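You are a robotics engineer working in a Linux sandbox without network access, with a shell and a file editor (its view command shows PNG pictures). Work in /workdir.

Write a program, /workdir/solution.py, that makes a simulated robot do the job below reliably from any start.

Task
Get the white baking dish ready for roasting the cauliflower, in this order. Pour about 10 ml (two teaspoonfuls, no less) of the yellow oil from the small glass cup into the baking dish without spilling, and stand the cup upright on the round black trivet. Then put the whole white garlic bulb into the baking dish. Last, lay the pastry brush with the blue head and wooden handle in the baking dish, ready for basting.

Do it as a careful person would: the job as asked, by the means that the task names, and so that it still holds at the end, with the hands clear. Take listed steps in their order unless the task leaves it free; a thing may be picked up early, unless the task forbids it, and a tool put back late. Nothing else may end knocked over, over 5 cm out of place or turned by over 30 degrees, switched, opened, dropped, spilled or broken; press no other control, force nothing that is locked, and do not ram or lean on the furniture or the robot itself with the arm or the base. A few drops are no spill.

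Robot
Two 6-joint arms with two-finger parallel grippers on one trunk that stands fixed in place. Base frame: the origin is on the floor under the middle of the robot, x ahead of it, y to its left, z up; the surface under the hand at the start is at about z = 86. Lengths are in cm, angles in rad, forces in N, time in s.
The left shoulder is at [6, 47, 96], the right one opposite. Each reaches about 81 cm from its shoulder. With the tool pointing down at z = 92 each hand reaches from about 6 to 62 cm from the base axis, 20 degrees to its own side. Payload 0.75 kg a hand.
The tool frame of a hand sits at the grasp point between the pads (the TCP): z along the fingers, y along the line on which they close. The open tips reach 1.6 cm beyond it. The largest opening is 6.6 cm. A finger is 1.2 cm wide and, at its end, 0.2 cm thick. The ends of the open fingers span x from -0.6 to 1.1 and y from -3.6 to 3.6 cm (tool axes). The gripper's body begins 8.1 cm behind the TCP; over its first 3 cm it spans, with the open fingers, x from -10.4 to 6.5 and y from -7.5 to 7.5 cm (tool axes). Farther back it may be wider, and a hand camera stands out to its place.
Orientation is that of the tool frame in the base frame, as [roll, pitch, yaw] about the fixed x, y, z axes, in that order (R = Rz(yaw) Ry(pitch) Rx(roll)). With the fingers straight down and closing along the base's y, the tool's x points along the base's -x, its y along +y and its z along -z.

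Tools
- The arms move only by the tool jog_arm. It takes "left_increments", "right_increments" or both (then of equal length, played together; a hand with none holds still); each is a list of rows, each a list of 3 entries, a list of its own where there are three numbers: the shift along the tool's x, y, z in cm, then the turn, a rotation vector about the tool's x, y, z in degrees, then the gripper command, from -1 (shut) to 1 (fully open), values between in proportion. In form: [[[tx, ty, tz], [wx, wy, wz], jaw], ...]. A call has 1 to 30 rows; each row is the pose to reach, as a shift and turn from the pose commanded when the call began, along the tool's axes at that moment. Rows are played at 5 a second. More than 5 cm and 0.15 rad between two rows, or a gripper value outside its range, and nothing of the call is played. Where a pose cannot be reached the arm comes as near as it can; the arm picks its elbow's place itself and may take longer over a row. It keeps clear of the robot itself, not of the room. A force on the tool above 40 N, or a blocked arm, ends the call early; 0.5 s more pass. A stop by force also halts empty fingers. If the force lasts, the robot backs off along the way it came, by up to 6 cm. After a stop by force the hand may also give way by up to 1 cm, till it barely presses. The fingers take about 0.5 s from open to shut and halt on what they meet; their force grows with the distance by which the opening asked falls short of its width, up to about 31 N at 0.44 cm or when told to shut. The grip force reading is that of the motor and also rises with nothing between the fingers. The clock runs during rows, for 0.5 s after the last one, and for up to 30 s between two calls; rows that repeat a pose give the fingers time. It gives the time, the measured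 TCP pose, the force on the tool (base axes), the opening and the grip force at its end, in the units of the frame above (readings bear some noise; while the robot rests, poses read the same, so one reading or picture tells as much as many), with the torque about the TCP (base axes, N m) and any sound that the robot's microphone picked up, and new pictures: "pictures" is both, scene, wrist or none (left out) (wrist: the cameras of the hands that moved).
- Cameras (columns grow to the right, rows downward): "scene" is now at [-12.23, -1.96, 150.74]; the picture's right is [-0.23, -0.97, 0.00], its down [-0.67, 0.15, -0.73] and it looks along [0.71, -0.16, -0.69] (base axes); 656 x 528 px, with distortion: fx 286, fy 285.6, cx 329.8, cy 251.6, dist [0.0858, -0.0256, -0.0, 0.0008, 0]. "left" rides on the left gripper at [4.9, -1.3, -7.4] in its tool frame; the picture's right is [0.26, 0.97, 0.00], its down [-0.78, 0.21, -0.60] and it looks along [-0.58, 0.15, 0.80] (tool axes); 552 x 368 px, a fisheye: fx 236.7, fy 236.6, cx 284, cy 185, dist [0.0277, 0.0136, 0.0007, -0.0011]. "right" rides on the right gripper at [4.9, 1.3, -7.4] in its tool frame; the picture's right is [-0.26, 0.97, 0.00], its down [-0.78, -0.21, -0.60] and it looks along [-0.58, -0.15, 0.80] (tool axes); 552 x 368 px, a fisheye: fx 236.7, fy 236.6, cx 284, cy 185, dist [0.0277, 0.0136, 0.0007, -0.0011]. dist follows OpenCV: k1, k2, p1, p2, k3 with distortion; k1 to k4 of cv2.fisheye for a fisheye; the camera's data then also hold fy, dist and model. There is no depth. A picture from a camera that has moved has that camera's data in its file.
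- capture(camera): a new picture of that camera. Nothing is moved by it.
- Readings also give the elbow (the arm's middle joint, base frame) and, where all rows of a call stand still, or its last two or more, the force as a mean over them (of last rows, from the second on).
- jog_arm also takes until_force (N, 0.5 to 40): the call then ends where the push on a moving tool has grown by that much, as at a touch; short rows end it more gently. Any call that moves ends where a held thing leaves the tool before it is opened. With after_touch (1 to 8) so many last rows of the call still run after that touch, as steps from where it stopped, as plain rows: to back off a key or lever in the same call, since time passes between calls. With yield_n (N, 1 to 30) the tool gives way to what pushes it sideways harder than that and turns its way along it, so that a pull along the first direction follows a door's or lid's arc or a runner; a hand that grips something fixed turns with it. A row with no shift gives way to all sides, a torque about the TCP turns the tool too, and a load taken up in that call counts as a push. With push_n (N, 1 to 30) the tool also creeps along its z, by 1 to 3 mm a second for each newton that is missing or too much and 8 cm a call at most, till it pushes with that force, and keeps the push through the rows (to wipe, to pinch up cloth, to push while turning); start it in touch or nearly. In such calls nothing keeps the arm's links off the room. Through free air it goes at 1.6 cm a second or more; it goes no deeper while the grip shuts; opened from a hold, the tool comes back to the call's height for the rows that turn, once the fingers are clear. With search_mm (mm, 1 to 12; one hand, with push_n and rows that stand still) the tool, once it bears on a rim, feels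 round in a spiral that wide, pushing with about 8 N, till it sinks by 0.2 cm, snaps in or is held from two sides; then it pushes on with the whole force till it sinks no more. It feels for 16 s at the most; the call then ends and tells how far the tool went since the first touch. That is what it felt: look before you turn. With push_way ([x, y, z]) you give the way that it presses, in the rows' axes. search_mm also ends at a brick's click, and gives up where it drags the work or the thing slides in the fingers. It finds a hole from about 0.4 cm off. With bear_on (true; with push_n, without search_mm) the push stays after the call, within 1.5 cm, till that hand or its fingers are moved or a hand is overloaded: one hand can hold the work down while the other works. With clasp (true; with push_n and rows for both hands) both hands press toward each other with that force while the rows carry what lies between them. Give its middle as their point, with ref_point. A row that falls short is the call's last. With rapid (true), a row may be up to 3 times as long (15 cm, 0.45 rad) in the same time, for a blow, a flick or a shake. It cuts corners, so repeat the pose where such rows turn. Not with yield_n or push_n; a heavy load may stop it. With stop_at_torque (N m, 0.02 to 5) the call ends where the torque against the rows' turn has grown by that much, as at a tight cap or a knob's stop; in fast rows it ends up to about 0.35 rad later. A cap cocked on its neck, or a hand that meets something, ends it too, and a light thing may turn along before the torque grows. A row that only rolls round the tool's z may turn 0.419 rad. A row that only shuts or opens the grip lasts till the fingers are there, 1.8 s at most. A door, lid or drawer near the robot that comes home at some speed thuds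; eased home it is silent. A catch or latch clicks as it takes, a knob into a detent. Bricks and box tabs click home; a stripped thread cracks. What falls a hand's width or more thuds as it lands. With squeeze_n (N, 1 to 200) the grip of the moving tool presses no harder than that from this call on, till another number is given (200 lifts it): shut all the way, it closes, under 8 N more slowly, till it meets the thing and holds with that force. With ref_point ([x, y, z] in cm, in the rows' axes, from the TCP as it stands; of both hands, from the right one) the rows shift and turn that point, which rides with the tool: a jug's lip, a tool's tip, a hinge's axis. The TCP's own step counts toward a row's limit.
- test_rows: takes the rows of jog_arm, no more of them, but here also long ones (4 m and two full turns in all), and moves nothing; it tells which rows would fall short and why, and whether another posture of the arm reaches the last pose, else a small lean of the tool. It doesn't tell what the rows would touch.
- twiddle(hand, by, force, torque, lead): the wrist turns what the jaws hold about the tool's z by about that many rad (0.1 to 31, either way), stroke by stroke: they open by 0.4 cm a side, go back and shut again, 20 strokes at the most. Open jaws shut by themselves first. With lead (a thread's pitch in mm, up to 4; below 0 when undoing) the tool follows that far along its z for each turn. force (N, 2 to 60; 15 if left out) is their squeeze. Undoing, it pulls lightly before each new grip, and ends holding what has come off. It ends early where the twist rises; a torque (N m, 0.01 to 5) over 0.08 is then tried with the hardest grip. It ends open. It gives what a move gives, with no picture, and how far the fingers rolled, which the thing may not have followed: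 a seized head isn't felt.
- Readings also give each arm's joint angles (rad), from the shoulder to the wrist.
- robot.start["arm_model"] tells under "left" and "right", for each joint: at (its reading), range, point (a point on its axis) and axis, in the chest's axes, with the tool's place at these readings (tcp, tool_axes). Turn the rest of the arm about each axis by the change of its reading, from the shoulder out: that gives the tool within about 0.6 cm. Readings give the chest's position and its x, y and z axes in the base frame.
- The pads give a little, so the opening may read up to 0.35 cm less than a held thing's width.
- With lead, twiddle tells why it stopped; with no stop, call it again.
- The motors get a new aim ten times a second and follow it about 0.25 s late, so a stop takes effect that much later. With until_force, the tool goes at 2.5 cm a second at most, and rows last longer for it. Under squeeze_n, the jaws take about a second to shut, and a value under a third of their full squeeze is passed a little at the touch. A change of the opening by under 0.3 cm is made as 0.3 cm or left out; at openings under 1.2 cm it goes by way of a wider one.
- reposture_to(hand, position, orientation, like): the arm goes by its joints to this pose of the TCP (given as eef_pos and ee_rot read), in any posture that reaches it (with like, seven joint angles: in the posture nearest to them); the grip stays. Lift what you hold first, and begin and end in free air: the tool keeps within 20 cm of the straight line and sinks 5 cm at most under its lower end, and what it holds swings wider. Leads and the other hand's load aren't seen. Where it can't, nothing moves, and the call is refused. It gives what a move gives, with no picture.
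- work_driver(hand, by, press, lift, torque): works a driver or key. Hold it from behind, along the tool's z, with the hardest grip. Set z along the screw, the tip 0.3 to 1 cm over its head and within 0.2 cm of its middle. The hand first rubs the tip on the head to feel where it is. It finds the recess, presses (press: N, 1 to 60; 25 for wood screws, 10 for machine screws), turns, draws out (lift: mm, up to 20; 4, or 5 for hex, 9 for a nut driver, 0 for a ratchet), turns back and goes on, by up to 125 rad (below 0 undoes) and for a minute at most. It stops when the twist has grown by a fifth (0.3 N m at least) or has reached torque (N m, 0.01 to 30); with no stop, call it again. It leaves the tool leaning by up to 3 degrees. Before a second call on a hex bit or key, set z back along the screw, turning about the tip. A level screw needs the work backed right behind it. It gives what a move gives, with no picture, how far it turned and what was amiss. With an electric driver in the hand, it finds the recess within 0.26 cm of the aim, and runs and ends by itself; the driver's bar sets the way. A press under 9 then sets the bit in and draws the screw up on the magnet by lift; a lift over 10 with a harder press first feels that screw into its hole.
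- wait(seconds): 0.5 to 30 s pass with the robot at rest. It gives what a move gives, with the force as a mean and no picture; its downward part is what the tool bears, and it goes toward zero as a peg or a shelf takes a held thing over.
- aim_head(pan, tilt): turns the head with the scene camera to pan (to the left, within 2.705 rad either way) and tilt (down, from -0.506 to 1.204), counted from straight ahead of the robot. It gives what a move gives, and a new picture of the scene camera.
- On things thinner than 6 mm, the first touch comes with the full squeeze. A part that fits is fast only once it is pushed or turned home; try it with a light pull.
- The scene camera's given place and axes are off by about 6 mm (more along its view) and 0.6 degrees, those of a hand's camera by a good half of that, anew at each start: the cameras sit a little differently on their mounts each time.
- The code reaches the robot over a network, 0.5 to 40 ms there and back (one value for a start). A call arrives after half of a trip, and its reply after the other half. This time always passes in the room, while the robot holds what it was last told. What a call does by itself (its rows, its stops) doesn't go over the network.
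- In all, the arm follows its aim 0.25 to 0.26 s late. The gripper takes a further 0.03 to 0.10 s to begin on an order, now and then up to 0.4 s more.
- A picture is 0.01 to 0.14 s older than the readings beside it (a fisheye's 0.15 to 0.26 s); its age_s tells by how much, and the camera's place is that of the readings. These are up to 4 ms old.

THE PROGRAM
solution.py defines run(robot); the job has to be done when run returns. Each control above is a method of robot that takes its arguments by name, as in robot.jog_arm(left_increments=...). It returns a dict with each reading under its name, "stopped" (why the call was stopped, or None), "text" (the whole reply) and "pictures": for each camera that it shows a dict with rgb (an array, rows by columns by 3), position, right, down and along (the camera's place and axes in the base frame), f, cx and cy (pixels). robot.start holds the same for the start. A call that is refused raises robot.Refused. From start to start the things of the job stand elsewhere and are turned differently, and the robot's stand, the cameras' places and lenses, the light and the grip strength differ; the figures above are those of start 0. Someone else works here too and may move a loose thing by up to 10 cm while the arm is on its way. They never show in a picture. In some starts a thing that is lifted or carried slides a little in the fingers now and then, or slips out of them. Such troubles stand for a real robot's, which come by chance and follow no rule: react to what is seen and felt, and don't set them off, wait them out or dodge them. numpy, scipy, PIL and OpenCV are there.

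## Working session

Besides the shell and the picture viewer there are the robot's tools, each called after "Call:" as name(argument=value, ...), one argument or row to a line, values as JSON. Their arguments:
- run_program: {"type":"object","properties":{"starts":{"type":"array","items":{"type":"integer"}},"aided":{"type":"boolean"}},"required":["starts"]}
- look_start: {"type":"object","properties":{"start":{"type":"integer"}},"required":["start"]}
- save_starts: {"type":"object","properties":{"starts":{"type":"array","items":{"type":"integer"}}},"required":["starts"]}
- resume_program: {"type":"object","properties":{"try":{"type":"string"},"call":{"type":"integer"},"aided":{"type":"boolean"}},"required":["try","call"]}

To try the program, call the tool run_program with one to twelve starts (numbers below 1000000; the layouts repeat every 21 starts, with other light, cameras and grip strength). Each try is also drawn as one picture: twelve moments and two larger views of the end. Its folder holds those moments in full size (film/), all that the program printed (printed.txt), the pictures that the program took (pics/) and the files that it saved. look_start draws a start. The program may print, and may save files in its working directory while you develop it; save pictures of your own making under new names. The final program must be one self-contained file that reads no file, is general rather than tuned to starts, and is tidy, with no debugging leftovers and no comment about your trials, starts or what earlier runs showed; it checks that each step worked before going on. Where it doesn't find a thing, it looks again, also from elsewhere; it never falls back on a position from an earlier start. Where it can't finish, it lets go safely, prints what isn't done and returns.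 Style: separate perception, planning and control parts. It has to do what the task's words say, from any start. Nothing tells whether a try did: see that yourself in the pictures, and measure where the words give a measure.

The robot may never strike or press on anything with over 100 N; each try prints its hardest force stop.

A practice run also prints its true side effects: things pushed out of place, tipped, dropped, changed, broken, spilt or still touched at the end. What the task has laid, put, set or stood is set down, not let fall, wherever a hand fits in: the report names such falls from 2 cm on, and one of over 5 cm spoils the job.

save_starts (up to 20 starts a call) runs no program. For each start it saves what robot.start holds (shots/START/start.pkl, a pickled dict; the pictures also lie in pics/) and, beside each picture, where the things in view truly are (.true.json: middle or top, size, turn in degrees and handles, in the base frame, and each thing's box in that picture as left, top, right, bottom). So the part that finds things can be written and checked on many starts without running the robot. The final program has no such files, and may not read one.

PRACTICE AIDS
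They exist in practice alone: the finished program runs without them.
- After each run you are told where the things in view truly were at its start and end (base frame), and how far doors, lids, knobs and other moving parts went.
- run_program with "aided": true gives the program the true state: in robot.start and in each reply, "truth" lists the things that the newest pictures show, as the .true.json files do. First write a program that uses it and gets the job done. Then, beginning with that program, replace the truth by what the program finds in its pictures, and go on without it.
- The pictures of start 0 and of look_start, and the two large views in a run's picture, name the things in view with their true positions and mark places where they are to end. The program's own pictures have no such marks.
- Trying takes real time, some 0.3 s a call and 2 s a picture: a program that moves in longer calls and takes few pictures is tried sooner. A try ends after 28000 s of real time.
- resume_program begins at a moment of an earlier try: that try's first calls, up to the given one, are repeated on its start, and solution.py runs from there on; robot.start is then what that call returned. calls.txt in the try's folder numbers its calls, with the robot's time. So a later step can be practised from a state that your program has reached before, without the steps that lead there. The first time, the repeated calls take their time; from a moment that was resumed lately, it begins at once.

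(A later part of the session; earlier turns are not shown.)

View /workdir/dev/m0.png

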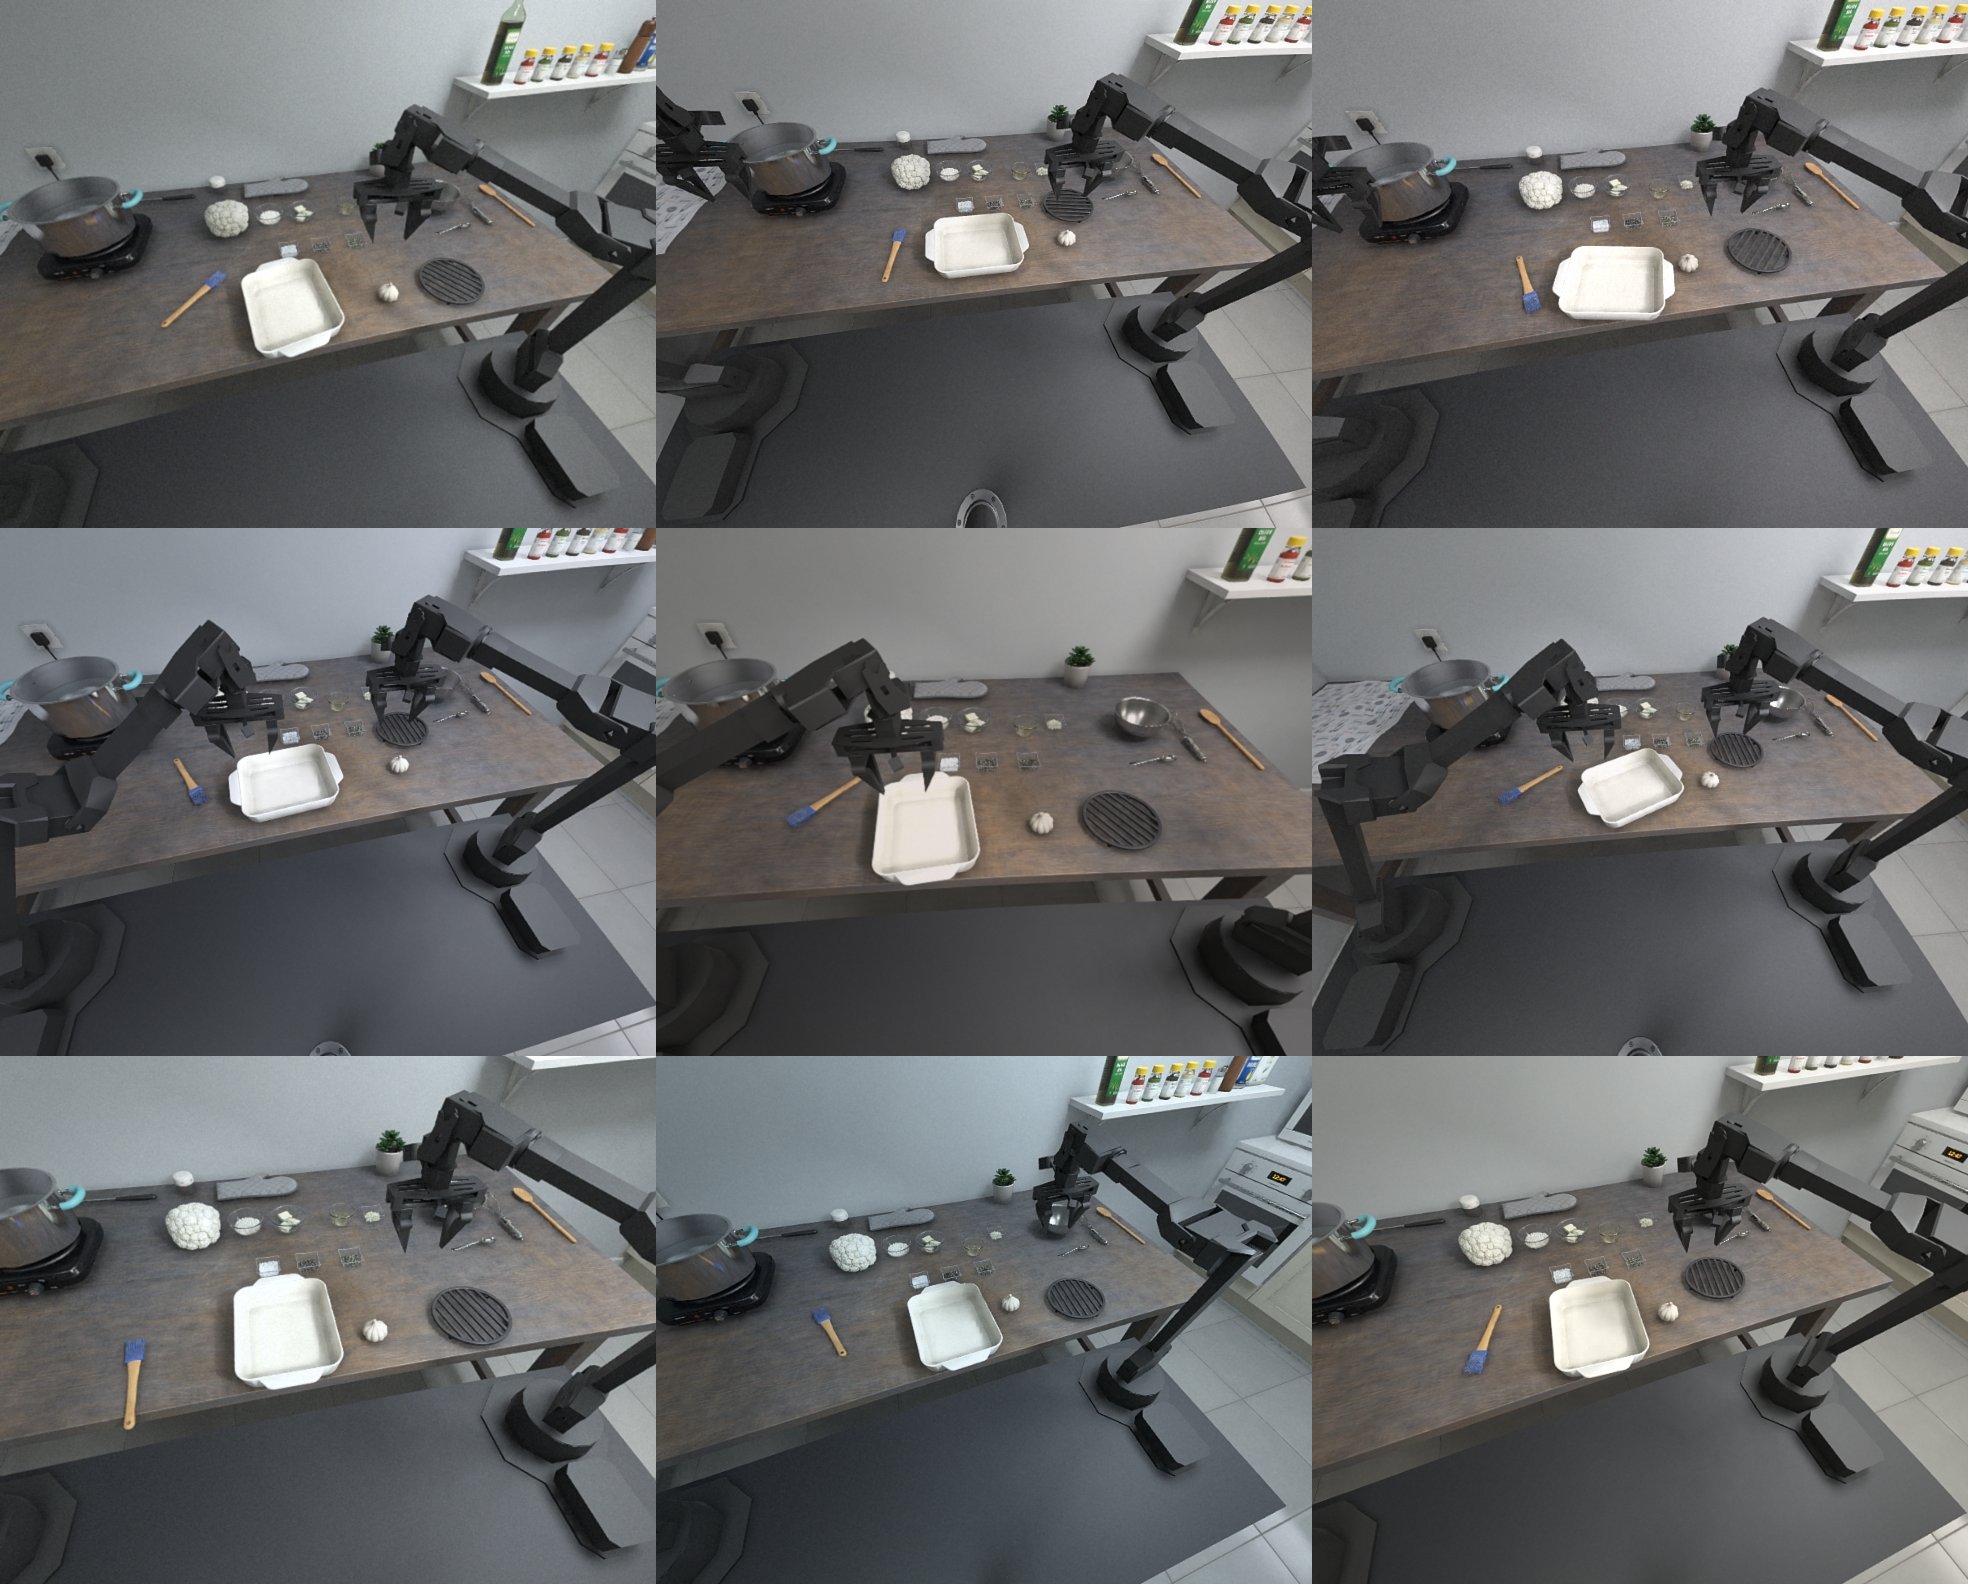

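```bash
cd /workdir; cat > dev/base.py <<'E'
import numpy as np, cv2, pickle, json, math
from scipy.spatial.transform import Rotation as Rot
np.set_printoptions(precision=2,suppress=True,linewidth=160)
def rpy(r): return Rot.from_euler('xyz',r).as_matrix()
def rv(v): return Rot.from_rotvec(v).as_matrix()
def Rz(d): return rv([0,0,math.radians(d)])
def Ry(d): return rv([0,math.radians(d),0])
def Rx(d): return rv([math.radians(d),0,0])
DOWN=np.diag([-1.,1,-1])
def tool(yaw,lean,roll=0): return Rz(yaw)@Ry(-lean)@DOWN@Rz(roll)
class H:
    def __init__(s,robot):
        s.r=robot; s.last=robot.start; s.jaw={'left':1,'right':1}; s.log=[]
        for h in s.jaw:
            if s.last[h+'_grip_force']>3: s.jaw[h]=-1
    def pose(s,h): return np.array(s.last[h+'_eef_pos']),rpy(s.last[h+'_ee_rot'])
    def rec(s,tag):
        s.log.append((tag,s.last)); pickle.dump(s.log,open('log.pkl','wb'))
    def move(s,h,p,R,jaw=None,step=3,rstep=0.12,pictures='none',hold=1,**kw):
        if jaw is not None: s.jaw[h]=jaw
        p0,R0=s.pose(h); d=R0.T@(np.array(p)-p0); w=Rot.from_matrix(R0.T@R).as_rotvec()
        n=max(1,int(np.ceil(max(np.linalg.norm(d)/step,np.linalg.norm(w)/rstep))))
        if n+hold>30:
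            s.move(h,p0+R0@d/2,R0@rv(w/2),step=step,rstep=rstep,hold=0,**kw); return s.move(h,p,R,step=step,rstep=rstep,pictures=pictures,hold=hold,**kw)
        rows=[[(d*t).tolist(),np.degrees(w*t).tolist(),s.jaw[h]] for t in list(np.arange(1,n+1)/n)+[1]*hold]
        s.last=s.r.jog_arm(**{h+'_increments':rows},pictures=pictures,**kw)
        p1,R1=s.pose(h)
        print('move',h,np.array(p),'err',p1-p,np.degrees(Rot.from_matrix(R1@R.T).as_rotvec()),'F',s.last[h+'_contact_force'],'w',s.last[h+'_gripper_width'],s.last[h+'_grip_force'],'q',s.last[h+'_joint angles'],s.last['stopped'],'t',s.last['time_s'])
        return s.last
def truth(rep,name):
    for t in rep['truth']:
        if t['name']==name: return t
E
cat > dev/e1.py <<'E'
def run(robot):
    print(robot.start.keys()); print(robot.start['truth'])
    print([m for m in dir(robot) if not m.startswith('_')])
    h=H(robot)
    c=np.array(truth(robot.start,'glass oil cup')['centre'])
    yaw=math.degrees(math.atan2(c[1]+47,c[0]-6)); u=Rz(yaw)[:,0]
    for back,z,lean in [(25,108,0),(20,100,0),(12,101,20),(8,97,30),(9,94,45),(3,100,30)]:
        p=c-u*back; p[2]=z
        r=h.move('right',p,tool(yaw,lean),pictures='both'); h.rec('v')
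        print(r['text'])
    print(r['truth'])
E
cat dev/base.py dev/e1.py > solution.py
```

```text
(no output)
```

Call:
run_program(
  starts=[0],
  aided=true,
)

```text
start 0: the program ran to its end; ended at 10 s after 6 calls; force stops 0; side effects: none; picture: runs/004_start0/film.png
truly, at the start (base frame, cm): glass oil cup middle [78.0, -29.3, 88.2], turned 175.0 degrees; baking dish middle [35.4, -1.8, 88.7], turned -171.0 degrees; trivet middle [35.0, -48.8, 86.9], turned 35.0 degrees; garlic bulb middle [34.1, -29.1, 88.6], turned 96.0 degrees; pastry brush middle [46.0, 23.8, 86.6], turned -42.0 degrees; hot plate dial middle [59.4, 50.5, 89.2], turned to -0.0 degrees (shut 0.0, open -240.0); seasoning dish middle [58.2, -26.8, 87.2], turned -91.0 degrees; pepper dish middle [58.8, -14.8, 87.2], turned -90.0 degrees
truly, at the end (base frame, cm): glass oil cup middle [78.0, -29.3, 88.2], turned 175.0 degrees; baking dish middle [35.4, -1.8, 88.7], turned -171.0 degrees; trivet middle [35.0, -48.8, 86.9], turned 35.0 degrees; garlic bulb middle [34.1, -29.1, 88.6], turned 96.0 degrees; pastry brush middle [46.0, 23.8, 86.6], turned -42.0 degrees; garlic dish middle [77.6, -38.7, 87.2], turned -93.0 degrees; seasoning dish middle [58.2, -26.8, 87.2], turned -91.0 degrees; butter pat middle [78.2, -13.5, 87.6]; butter bowl middle [78.0, -11.9, 88.1], turned -90.0 degrees; butter pat middle [80.4, -11.1, 88.2]; butter pat middle [76.9, -10.7, 87.1]; pepper dish middle [58.8, -14.8, 87.2], turned -90.0 degrees; salt dish middle [59.0, -4.0, 87.2], turned -91.0 degrees; small mixing bowl middle [72.5, -63.5, 89.9], turned -90.0 degrees; parmesan bowl middle [79.0, 0.7, 88.2], turned -90.0 degrees; potted succulent middle [104.8,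 -51.6, 93.1], turned -90.0 degrees
truly, parts that move: hot plate dial turns from 0 (shut) to -240 (open) degrees: -0 at the start, -0 to -0 on the way, -0 at the end
: [2.967, -2.967]
chest position: [-0.0, -0.01, 95.99]
chest axes: [[1.0, 0.0, 0.0], [0.0, 1.0, 0.0], [0.0, 0.0, 1.0]]
head pan, tilt: [-0.227, 0.756]
[{'name': 'glass oil cup', 'centre': [78.0, -29.3, 88.2], 'size': [8.0, 8.0, 4.4], 'yaw': 175.0, 'tilt': 0, 'foot_top_z': [86.0, 90.4]}, {'name': 'baking dish', 'centre': [35.4, -1.8, 88.7], 'size': [31.0, 22.0, 5.5], 'yaw': -171.0, 'tilt': 0, 'foot_top_z': [86.0, 91.5], 'handles': [[49.9, 0.5, 91.1], [20.9, -4.1, 91.1]]}, {'name': 'trivet', 'centre': [35.0, -48.8, 86.9], 'size': [18.0, 18.0, 1.8], 'yaw': 35.0, 'tilt': 0, 'foot_top_z': [86.0, 87.8]}, {'name': 'garlic bulb', 'centre': [34.1, -29.1, 88.6], 'size': [5.6, 5.6, 5.1], 'yaw': 96.0, 'tilt': 0, 'foot_top_z': [86.0, 91.1]}, {'name': 'pastry brush', 'centre': [46.0, 23.8, 86.6], 'size': [20.6, 3.6, 1.1], 'yaw': -42.0, 'tilt': 0, 'foot_top_z': [86.0, 87.1], 'handles': [[43.1, 26.4, 86.5]]}, {'name': 'garlic dish', 'centre': [77.6, -38.7, 87.2], 'size': [6.0, 6.0, 2.5], 'yaw': -93.0, 'tilt': 0, 'foot_top_z': [86.0, 88.5]}, {'name': 'seasoning dish', 'centre': [58.2, -26.8, 87.2], 'size': [6.0, 6.0, 2.5], 'yaw': -91.0, 'tilt': 0, 'foot_top_z': [86.0, 88.5]}, {'name': 'butter pat', 'centre': [78.2, -13.5, 87.6], 'corners': [[80.2, -13.8, 87.3], [78.3, -11.4, 87.7], [76.2, -13.1, 87.9], [78.0, -15.6, 87.2]], 'top_z': 88.7}, {'name': 'butter bowl', 'centre': [78.0, -11.9, 88.1], 'size': [10.8, 10.8, 4.3], 'yaw': -90.0, 'tilt': 0, 'foot_top_z': [86.0, 90.3]}, {'name': 'butter pat', 'centre': [80.4, -11.1, 88.2], 'corners': [[82.3, -11.9, 88.0], [81.2, -9.1, 88.0], [78.5, -10.3, 88.1], [79.7, -13.2, 88.3]],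 'top_z': 88.9}, {'name': 'butter pat', 'centre': [76.9, -10.7, 87.1], 'corners': [[78.9, -10.5, 87.1], [76.6, -8.5, 86.8], [74.7, -10.9, 86.9], [77.1, -12.6, 87.3]], 'top_z': 87.7}, {'name': 'pepper dish', 'centre': [58.8, -14.8, 87.2], 'size': [6.0, 6.0, 2.5], 'yaw': -90.0, 'tilt': 0, 'foot_top_z': [86.0, 88.5]}, {'name': 'salt dish', 'centre': [59.0, -4.0, 87.2], 'size': [6.0, 6.0, 2.5], 'yaw': -91.0, 'tilt': 0, 'foot_top_z': [86.0, 88.5]}, {'name': 'small mixing bowl', 'centre': [72.5, -63.5, 89.9], 'size': [16.1, 15.9, 7.8], 'yaw': -90.0, 'tilt': 0, 'foot_top_z': [86.0, 93.7]}, {'name': 'parmesan bowl', 'centre': [79.0, 0.7, 88.2], 'size': [10.6, 10.6, 4.4], 'yaw': -90.0, 'tilt': 0, 'foot_top_z': [86.0, 90.4]}, {'name': 'potted succulent', 'centre': [104.8, -51.6, 93.1], 'size': [11.3, 11.1, 14.2], 'yaw': -90.0, 'tilt': 0, 'foot_top_z': [86.0, 100.2]}]
```

```bash
cd /workdir; ls -R runs/004_start0; cat runs/004_start0/calls.txt | cut -c1-300; grep -v "^\[{" runs/004_start0/printed.txt | grep -E "^move|dict_keys|^\['" ; tail -22 runs/004_start0/printed.txt | cut -c1-300
```

```text
runs/004_start0:
calls.txt
film
film.png
log.pkl
pics
printed.txt
solution.py

runs/004_start0/film:
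00_0s.png
01_3s.png
02_3s.png
03_4s.png
04_6s.png
05_6s.png
06_7s.png
07_7s.png
08_8s.png
09_10s.png
10_10s.png
11_10s.png

runs/004_start0/pics:
000_left.json
000_left.png
000_right.json
000_right.png
000_scene.json
000_scene.png
001_right.json
001_right.png
001_scene.json
001_scene.png
002_right.json
002_right.png
002_scene.json
002_scene.png
003_right.json
003_right.png
003_scene.json
003_scene.png
004_right.json
004_right.png
004_scene.json
004_scene.png
005_right.json
005_right.png
005_scene.json
005_scene.png
006_right.json
006_right.png
006_scene.json
006_scene.png
1 2.9 s jog_arm
2 4.5 s jog_arm
3 5.8 s jog_arm
4 6.9 s jog_arm
5 8.2 s jog_arm
6 9.8 s jog_arm
dict_keys(['stopped', 'text', 'time_s', 'left_eef_pos', 'left_ee_rot', 'left_contact_force', 'left_torque', 'left_gripper_width', 'left_grip_force', 'left_joint angles', 'left_elbow', 'right_eef_pos', 'right_ee_rot', 'right_contact_force', 'right_torque', 'right_gripper_width', 'right_grip_force', 'right_joint angles', 'right_elbow', 'chest position', 'chest axes', 'head pan, tilt', 'truth', 'pictures', 'arm_model'])
['Refused', 'start']
move right [ 53.72 -35.27 108.  ] err [-0.14 -0.09 -0.17] [ 0.41  0.4  -0.14] F [-25.8, -5.1, -12.8] w 6.6 0.0 q [0.237, 0.538, 0.0, 0.726, 0.009, 1.883, -0.002] None t 2.9
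move right [ 58.58 -34.07 100.  ] err [-0.01 -0.02  0.11] [ 0.19  0.34 -0.2 ] F [-14.4, -3.5, -1.8] w 6.6 0.1 q [0.239, 0.757, 0.0, 0.599, 0.005, 1.791, 0.002] None t 4.5
move right [ 66.35 -32.16 101.  ] err [ 0.13 -0.05 -0.17] [-0.16 -0.15  0.13] F [-25.7, -6.9, -7.0] w 6.6 0.1 q [0.241, 0.864, 0.0, 0.414, -0.002, 1.513, -0.003] None t 5.8
move right [ 70.23 -31.21  97.  ] err [-0.14 -0.13 -2.33] [-0.47  2.04 -0.01] F [32.3, 7.5, 2.9] w 6.6 0.1 q [0.239, 0.864, 0.0, 0.66, 0.0, 1.131, -0.002] None t 6.9
move right [ 69.26 -31.45  94.  ] err [ 0.31  0.2  -0.01] [-0.25 -0.1   0.22] F [23.3, 5.1, -1.9] w 6.6 0.0 q [0.244, 0.635, 0.0, 1.223, -0.005, 0.497, -0.002] None t 8.2
move right [ 75.09 -30.02 100.  ] err [-2.18 -0.34  0.48] [ 1.81 -6.66  0.09] F [-13.4, -1.8, -1.1] w 6.6 0.0 q [0.243, 0.993, 0.0, 0.271, 0.002, 1.236, 0.002] None t 9.8
left_eef_pos: [30.05, 46.98, 115.85]
left_ee_rot: [3.142, -0.007, -3.14]
left_contact_force: [-0.4, -1.2, -0.8]
left_torque: [0.05, -0.16, 0.02]
left_gripper_width: 6.6
left_grip_force: 0.0
left_joint angles: [0.0, -0.335, 0.0, 1.583, 0.0, 1.902, 0.002]
left_elbow: [1.7, 47.0, 126.29]
right_eef_pos: [72.91, -30.36, 100.48]
right_ee_rot: [3.138, 0.644, -2.901]
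right_contact_force: [-13.4, -1.8, -1.1]
right_torque: [0.11, -0.3, -0.01]
right_gripper_width: 6.6
right_grip_force: 0.0
right_joint angles: [0.243, 0.993, 0.0, 0.271, 0.002, 1.236, 0.002]
right_elbow: [33.49, -40.21, 107.39]
right hand out of reach, approached as far as the arm can: row 3 (row 3: the arm is stretched; short by 2.8 cm and 0.087 rad)
right joints allow a turn about the tool's z of: [2.967, -2.967]
chest position: [-0.0, -0.01, 95.99]
chest axes: [[1.0, 0.0, 0.0], [0.0, 1.0, 0.0], [0.0, 0.0, 1.0]]
head pan, tilt: [-0.227, 0.756]
[{'name': 'glass oil cup', 'centre': [78.0, -29.3, 88.2], 'size': [8.0, 8.0, 4.4], 'yaw': 175.0, 'tilt': 0, 'foot_top_z': [86.0, 90.4]}, {'name': 'baking dish', 'centre': [35.4, -1.8, 88.7], 'size': [31.0, 22.0, 5.5], 'yaw': -171.0, 'tilt': 0, 'foot_top_z': [86.0, 91.5], 'handles': [[49.9, 0.5, 91.1
```

View /workdir/runs/004_start0/film.png

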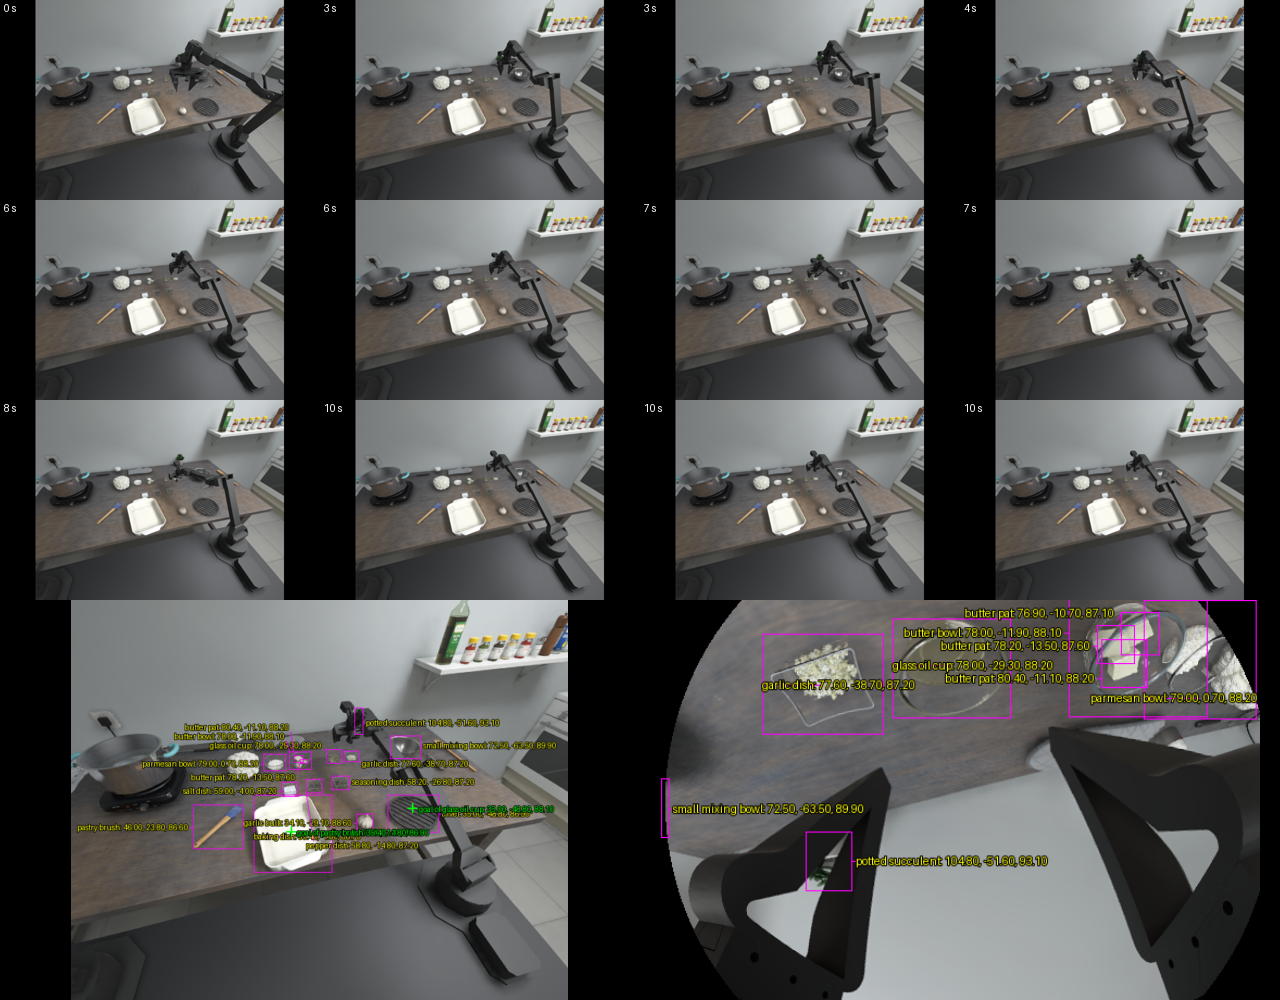

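```bash
cd /workdir; cat > dev/mont.py <<'E'
import sys,cv2,numpy as np
# usage: mont.py out cols scale rot files...
out,cols,sc,rot=sys.argv[1],int(sys.argv[2]),float(sys.argv[3]),int(sys.argv[4])
ims=[]
for f in sys.argv[5:]:
    im=cv2.imread(f)
    if rot: im=im[::-1,::-1].copy()
    im=cv2.resize(im,None,fx=sc,fy=sc,interpolation=cv2.INTER_CUBIC if sc>1 else cv2.INTER_AREA)
    cv2.putText(im,'/'.join(f.split('/')[-3::2]),(3,14),0,0.45,(0,255,255),1)
    ims.append(im)
h=max(i.shape[0] for i in ims);w=max(i.shape[1] for i in ims)
ims=[cv2.copyMakeBorder(i,0,h-i.shape[0],0,w-i.shape[1],0) for i in ims]
while len(ims)%cols: ims.append(np.zeros_like(ims[0]))
cv2.imwrite(out,np.vstack([np.hstack(ims[i:i+cols]) for i in range(0,len(ims),cols)]))
E
python3 dev/mont.py dev/v.png 2 1.7 1 runs/004_start0/pics/00[1-6]_right.png
```

```text
(no output)
```

View /workdir/dev/v.png

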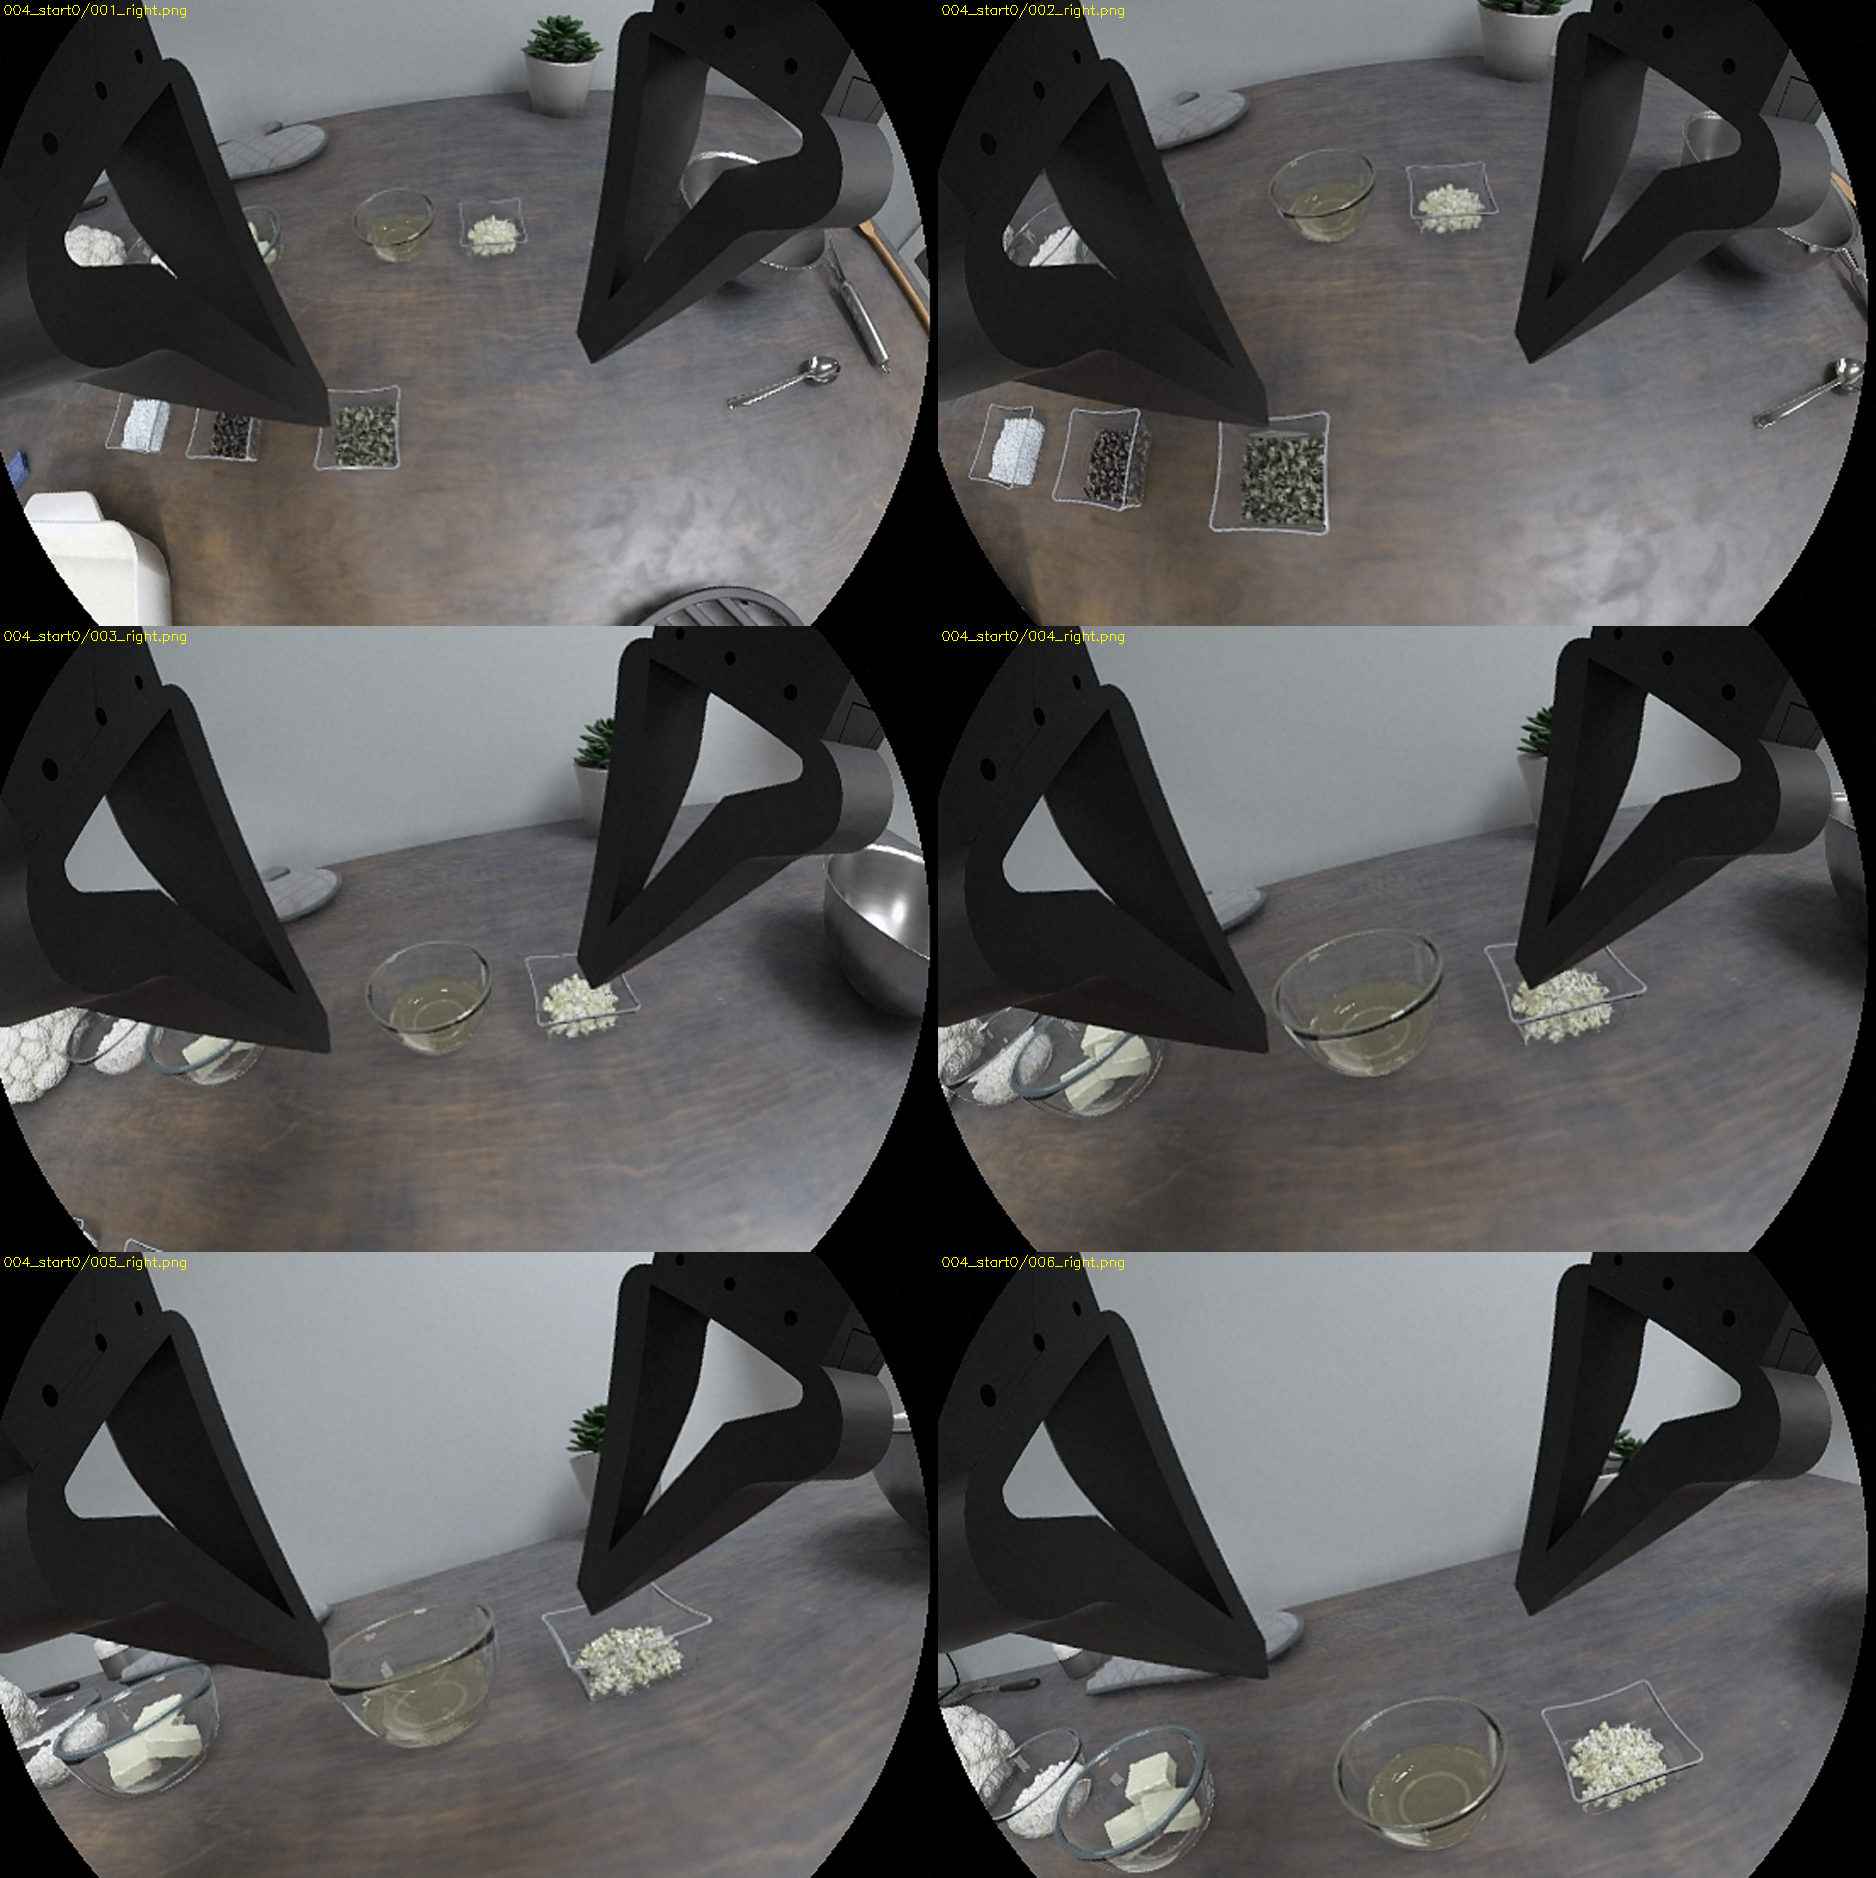

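```bash
cd /workdir; cat > dev/cam.py <<'E'
import numpy as np, cv2, json, pickle, math
from scipy.spatial.transform import Rotation as Rot
np.set_printoptions(precision=2,suppress=True,linewidth=160)
class Cam:
    def __init__(s,p):
        s.rgb=p.get('rgb'); s.pos=np.array(p['position'],float)
        R=np.array([p['right'],p['down'],p['along']],float).T
        u,_,vt=np.linalg.svd(R); s.R=u@vt
        s.fx,s.fy,s.cx,s.cy=p['f'],p.get('fy',p['f']),p['cx'],p['cy']; s.k=np.array(p['dist']); s.fish=p['model']=='fisheye'
    def pix(s,c):
        x,y,z=c[...,0],c[...,1],c[...,2]
        if s.fish:
            r=np.hypot(x,y)+1e-9; t=np.arctan2(r,z); t2=t*t; k=s.k
            d=t*(1+t2*(k[0]+t2*(k[1]+t2*(k[2]+t2*k[3]))))/r
            u,v=x*d,y*d
        else:
            z=np.maximum(z,1e-6); a,b=x/z,y/z; r2=a*a+b*b; k=s.k
            g=1+r2*(k[0]+r2*(k[1]+r2*k[4]))
            u=a*g+2*k[2]*a*b+k[3]*(r2+2*a*a); v=b*g+k[2]*(r2+2*b*b)+2*k[3]*a*b
        return np.stack([u*s.fx+s.cx,v*s.fy+s.cy],-1)
    def project(s,P): return s.pix((np.asarray(P,float)-s.pos)@s.R)
    def rays(s,uv):
        uv=np.asarray(uv,float); K=np.array([[s.fx,0,s.cx],[0,s.fy,s.cy],[0,0,1]])
        if s.fish:
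            a=(uv[...,0]-s.cx)/s.fx;b=(uv[...,1]-s.cy)/s.fy; d=np.hypot(a,b)+1e-9; t=d.copy(); k=s.k
            for _ in range(8):
                t2=t*t; t=d/(1+t2*(k[0]+t2*(k[1]+t2*(k[2]+t2*k[3]))))
            c=np.stack([a/d*np.sin(t),b/d*np.sin(t),np.cos(t)],-1)
        else:
            n=cv2.undistortPoints(uv.reshape(-1,1,2),K,s.k).reshape(uv.shape)
            c=np.concatenate([n,np.ones(uv.shape[:-1]+(1,))],-1); c/=np.linalg.norm(c,axis=-1,keepdims=True)
        return c@s.R.T
    def on_plane(s,uv,z):
        d=s.rays(uv); return s.pos+d*((z-s.pos[2])/d[...,2])[...,None]
    def look(s,target,half,n=600,up=(0,0,1)):
        a=np.asarray(target,float)-s.pos; L=np.linalg.norm(a); a/=L
        r=np.cross(a,up); r/=np.linalg.norm(r); d=np.cross(a,r)
        g=np.linspace(-half,half,n); X,Y=np.meshgrid(g,g)
        P=np.asarray(target)+X[...,None]*r+Y[...,None]*d
        m=s.project(P).astype(np.float32)
        def to(Q):
            q=np.asarray(Q)-s.pos; return np.stack([q@r,q@d],-1)/(q@a)[...,None]*L/half*(n-1)/2+(n-1)/2
        return cv2.remap(s.rgb,m[...,0],m[...,1],cv2.INTER_CUBIC),to
def load(path):
    p=json.load(open(path[:-4]+'.json')); p['rgb']=cv2.imread(path)[...,::-1].copy(); return Cam(p)
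def circle(c,r,n=90):
    t=np.linspace(0,2*np.pi,n,endpoint=False); return np.asarray(c)+r*np.stack([np.cos(t),np.sin(t),0*t],-1)
E
cat > dev/t.py <<'E'
from cam import *
ims=[]
for i in range(1,7):
    c=load(f'../runs/004_start0/pics/00{i}_right.png')
    im,to=c.look([78,-29.3,88.2],6.5,620)
    im=np.clip(im*1.5,0,255).astype(np.uint8)
    for p in to(circle([78,-29.3,90.4],4,40)): cv2.circle(im,tuple(np.int32(p)),1,(255,0,0),-1)
    ims.append(im)
cv2.imwrite('v.png',np.vstack([np.hstack(ims[:3]),np.hstack(ims[3:])])[...,::-1])
E
cd dev; python3 t.py
```

```text
(no output)
```

View /workdir/dev/v.png

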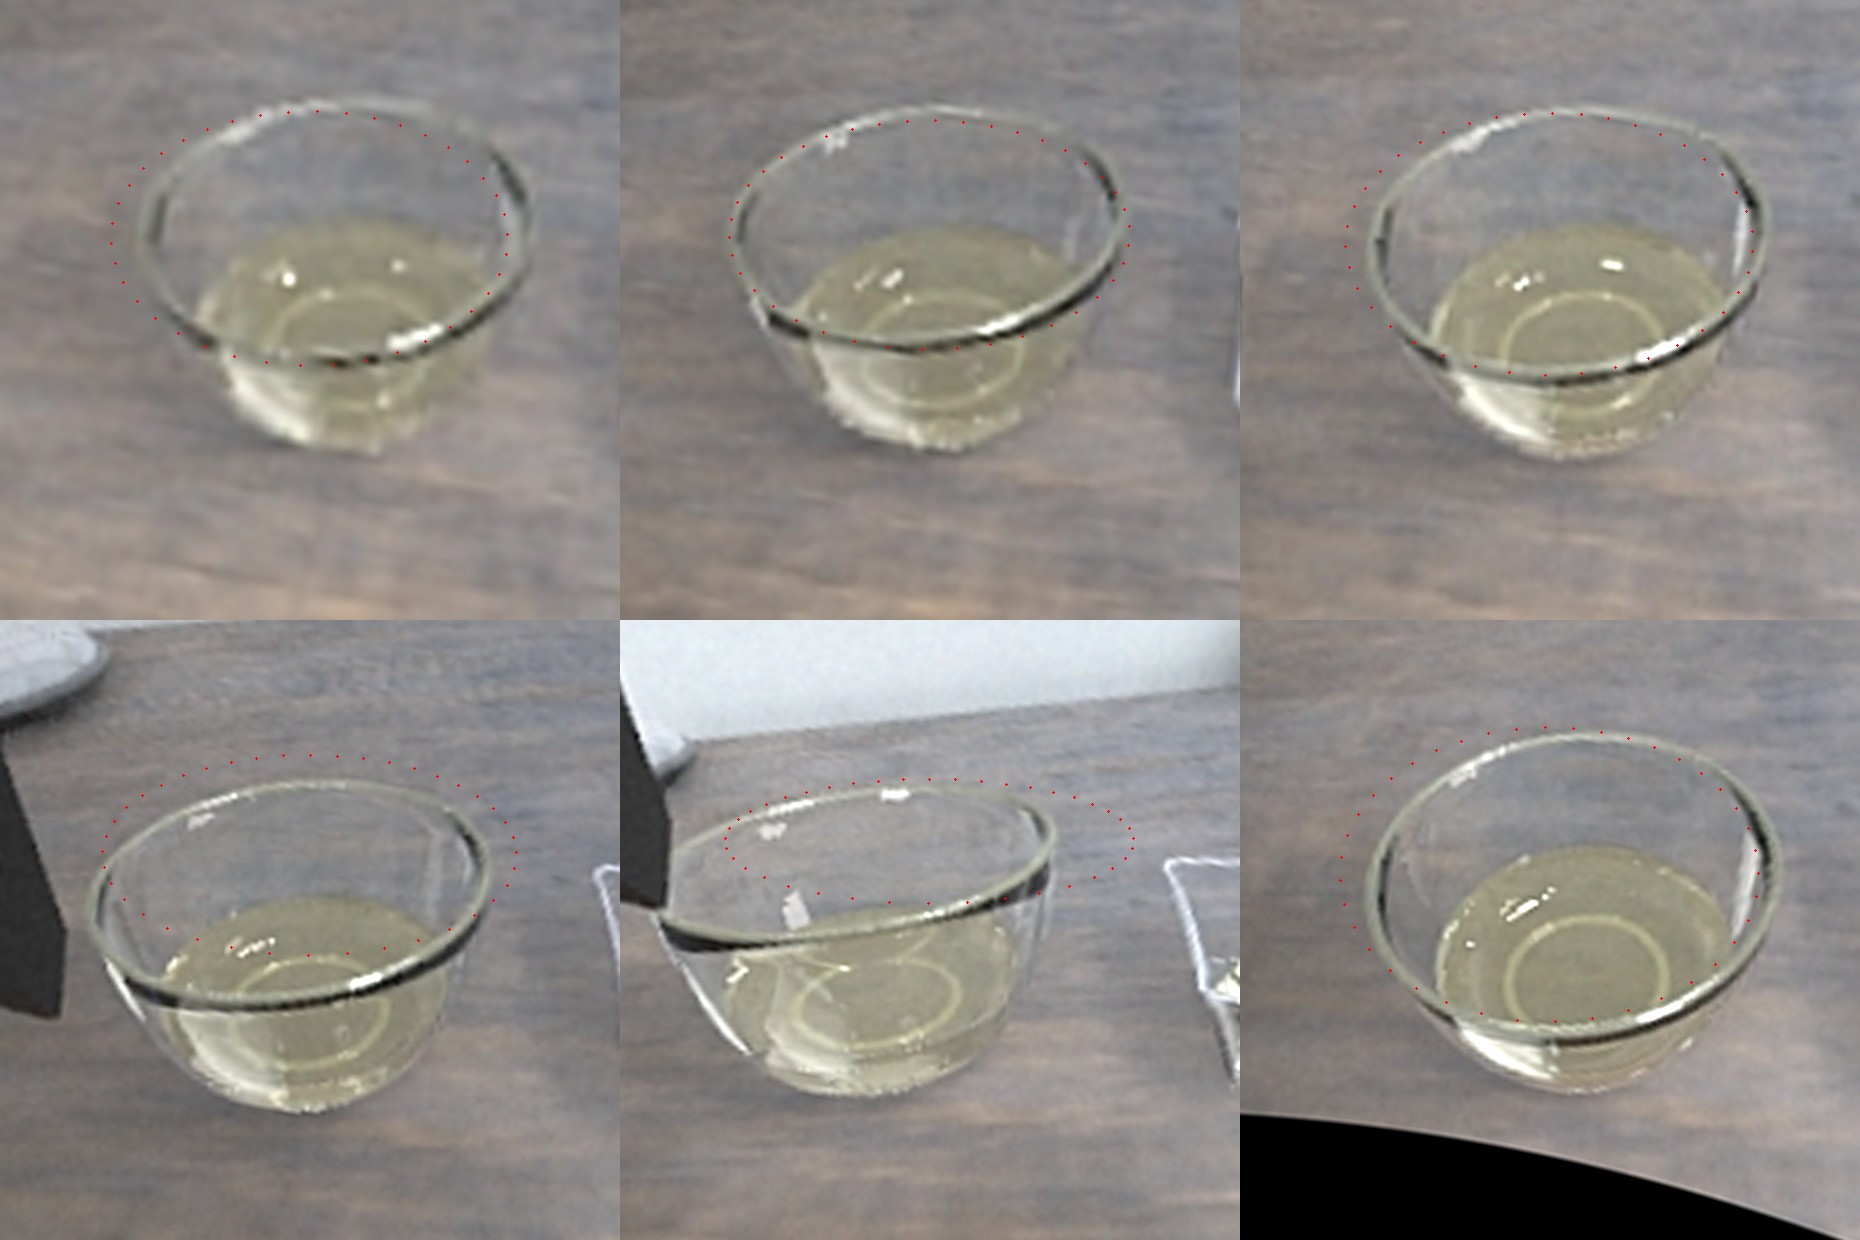

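```bash
cd /workdir; cat > dev/e2.py <<'E'
def run(robot):
    h=H(robot); h.rec('start')
    rng=np.random.default_rng(1)
    def go(hand,r,az,z,yaw,lean,roll,tilt=0):
        sy=-47 if hand=='right' else 47
        p=np.array([6+r*math.cos(math.radians(az)),sy+r*math.sin(math.radians(az)),z])
        R=Rz(az+yaw)@Rx(tilt)@Ry(-lean)@DOWN@Rz(roll)
        h.move(hand,p,R,hold=2,step=4,rstep=.14,pictures='wrist'); h.rec(hand)
    go('left',30,-10,112,0,0,0)
    for a in [(35,10,112,0,0,0),(35,10,100,0,0,0),(45,20,103,0,0,0),(45,0,103,0,0,40),(45,10,103,0,0,-40),(45,25,108,0,-15,0),(52,15,104,0,0,0),(55,15,100,0,15,0),(60,15,100,0,25,0),(62,20,98,0,35,0),(64,15,97,0,45,0),(64,15,98,0,45,0,-15),(62,15,98,0,45,0,15),(50,25,102,0,45,0,-15),(48,35,105,0,40,0,-45),(48,35,105,0,40,0,45),(40,30,105,0,20,0,20),(35,5,100,0,40,0,15),(30,20,103,0,0,80),(30,25,103,0,0,-60),(35,10,112,0,0,0)]:
        go('right',*a)
    for a in [(35,-25,108,0,0,0),(42,-30,100,0,0,0),(42,-20,100,0,0,50),(40,-30,100,0,0,-50),(48,-40,104,0,0,0),(50,-45,104,0,15,0),(35,-25,102,0,0,-90),(35,-25,102,0,-15,0),(35,-25,102,0,20,0),(30,-20,112,0,0,0)]:
        go('left',*a)
E
cat dev/base.py dev/e2.py > solution.py
```

```text
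(no output)
```

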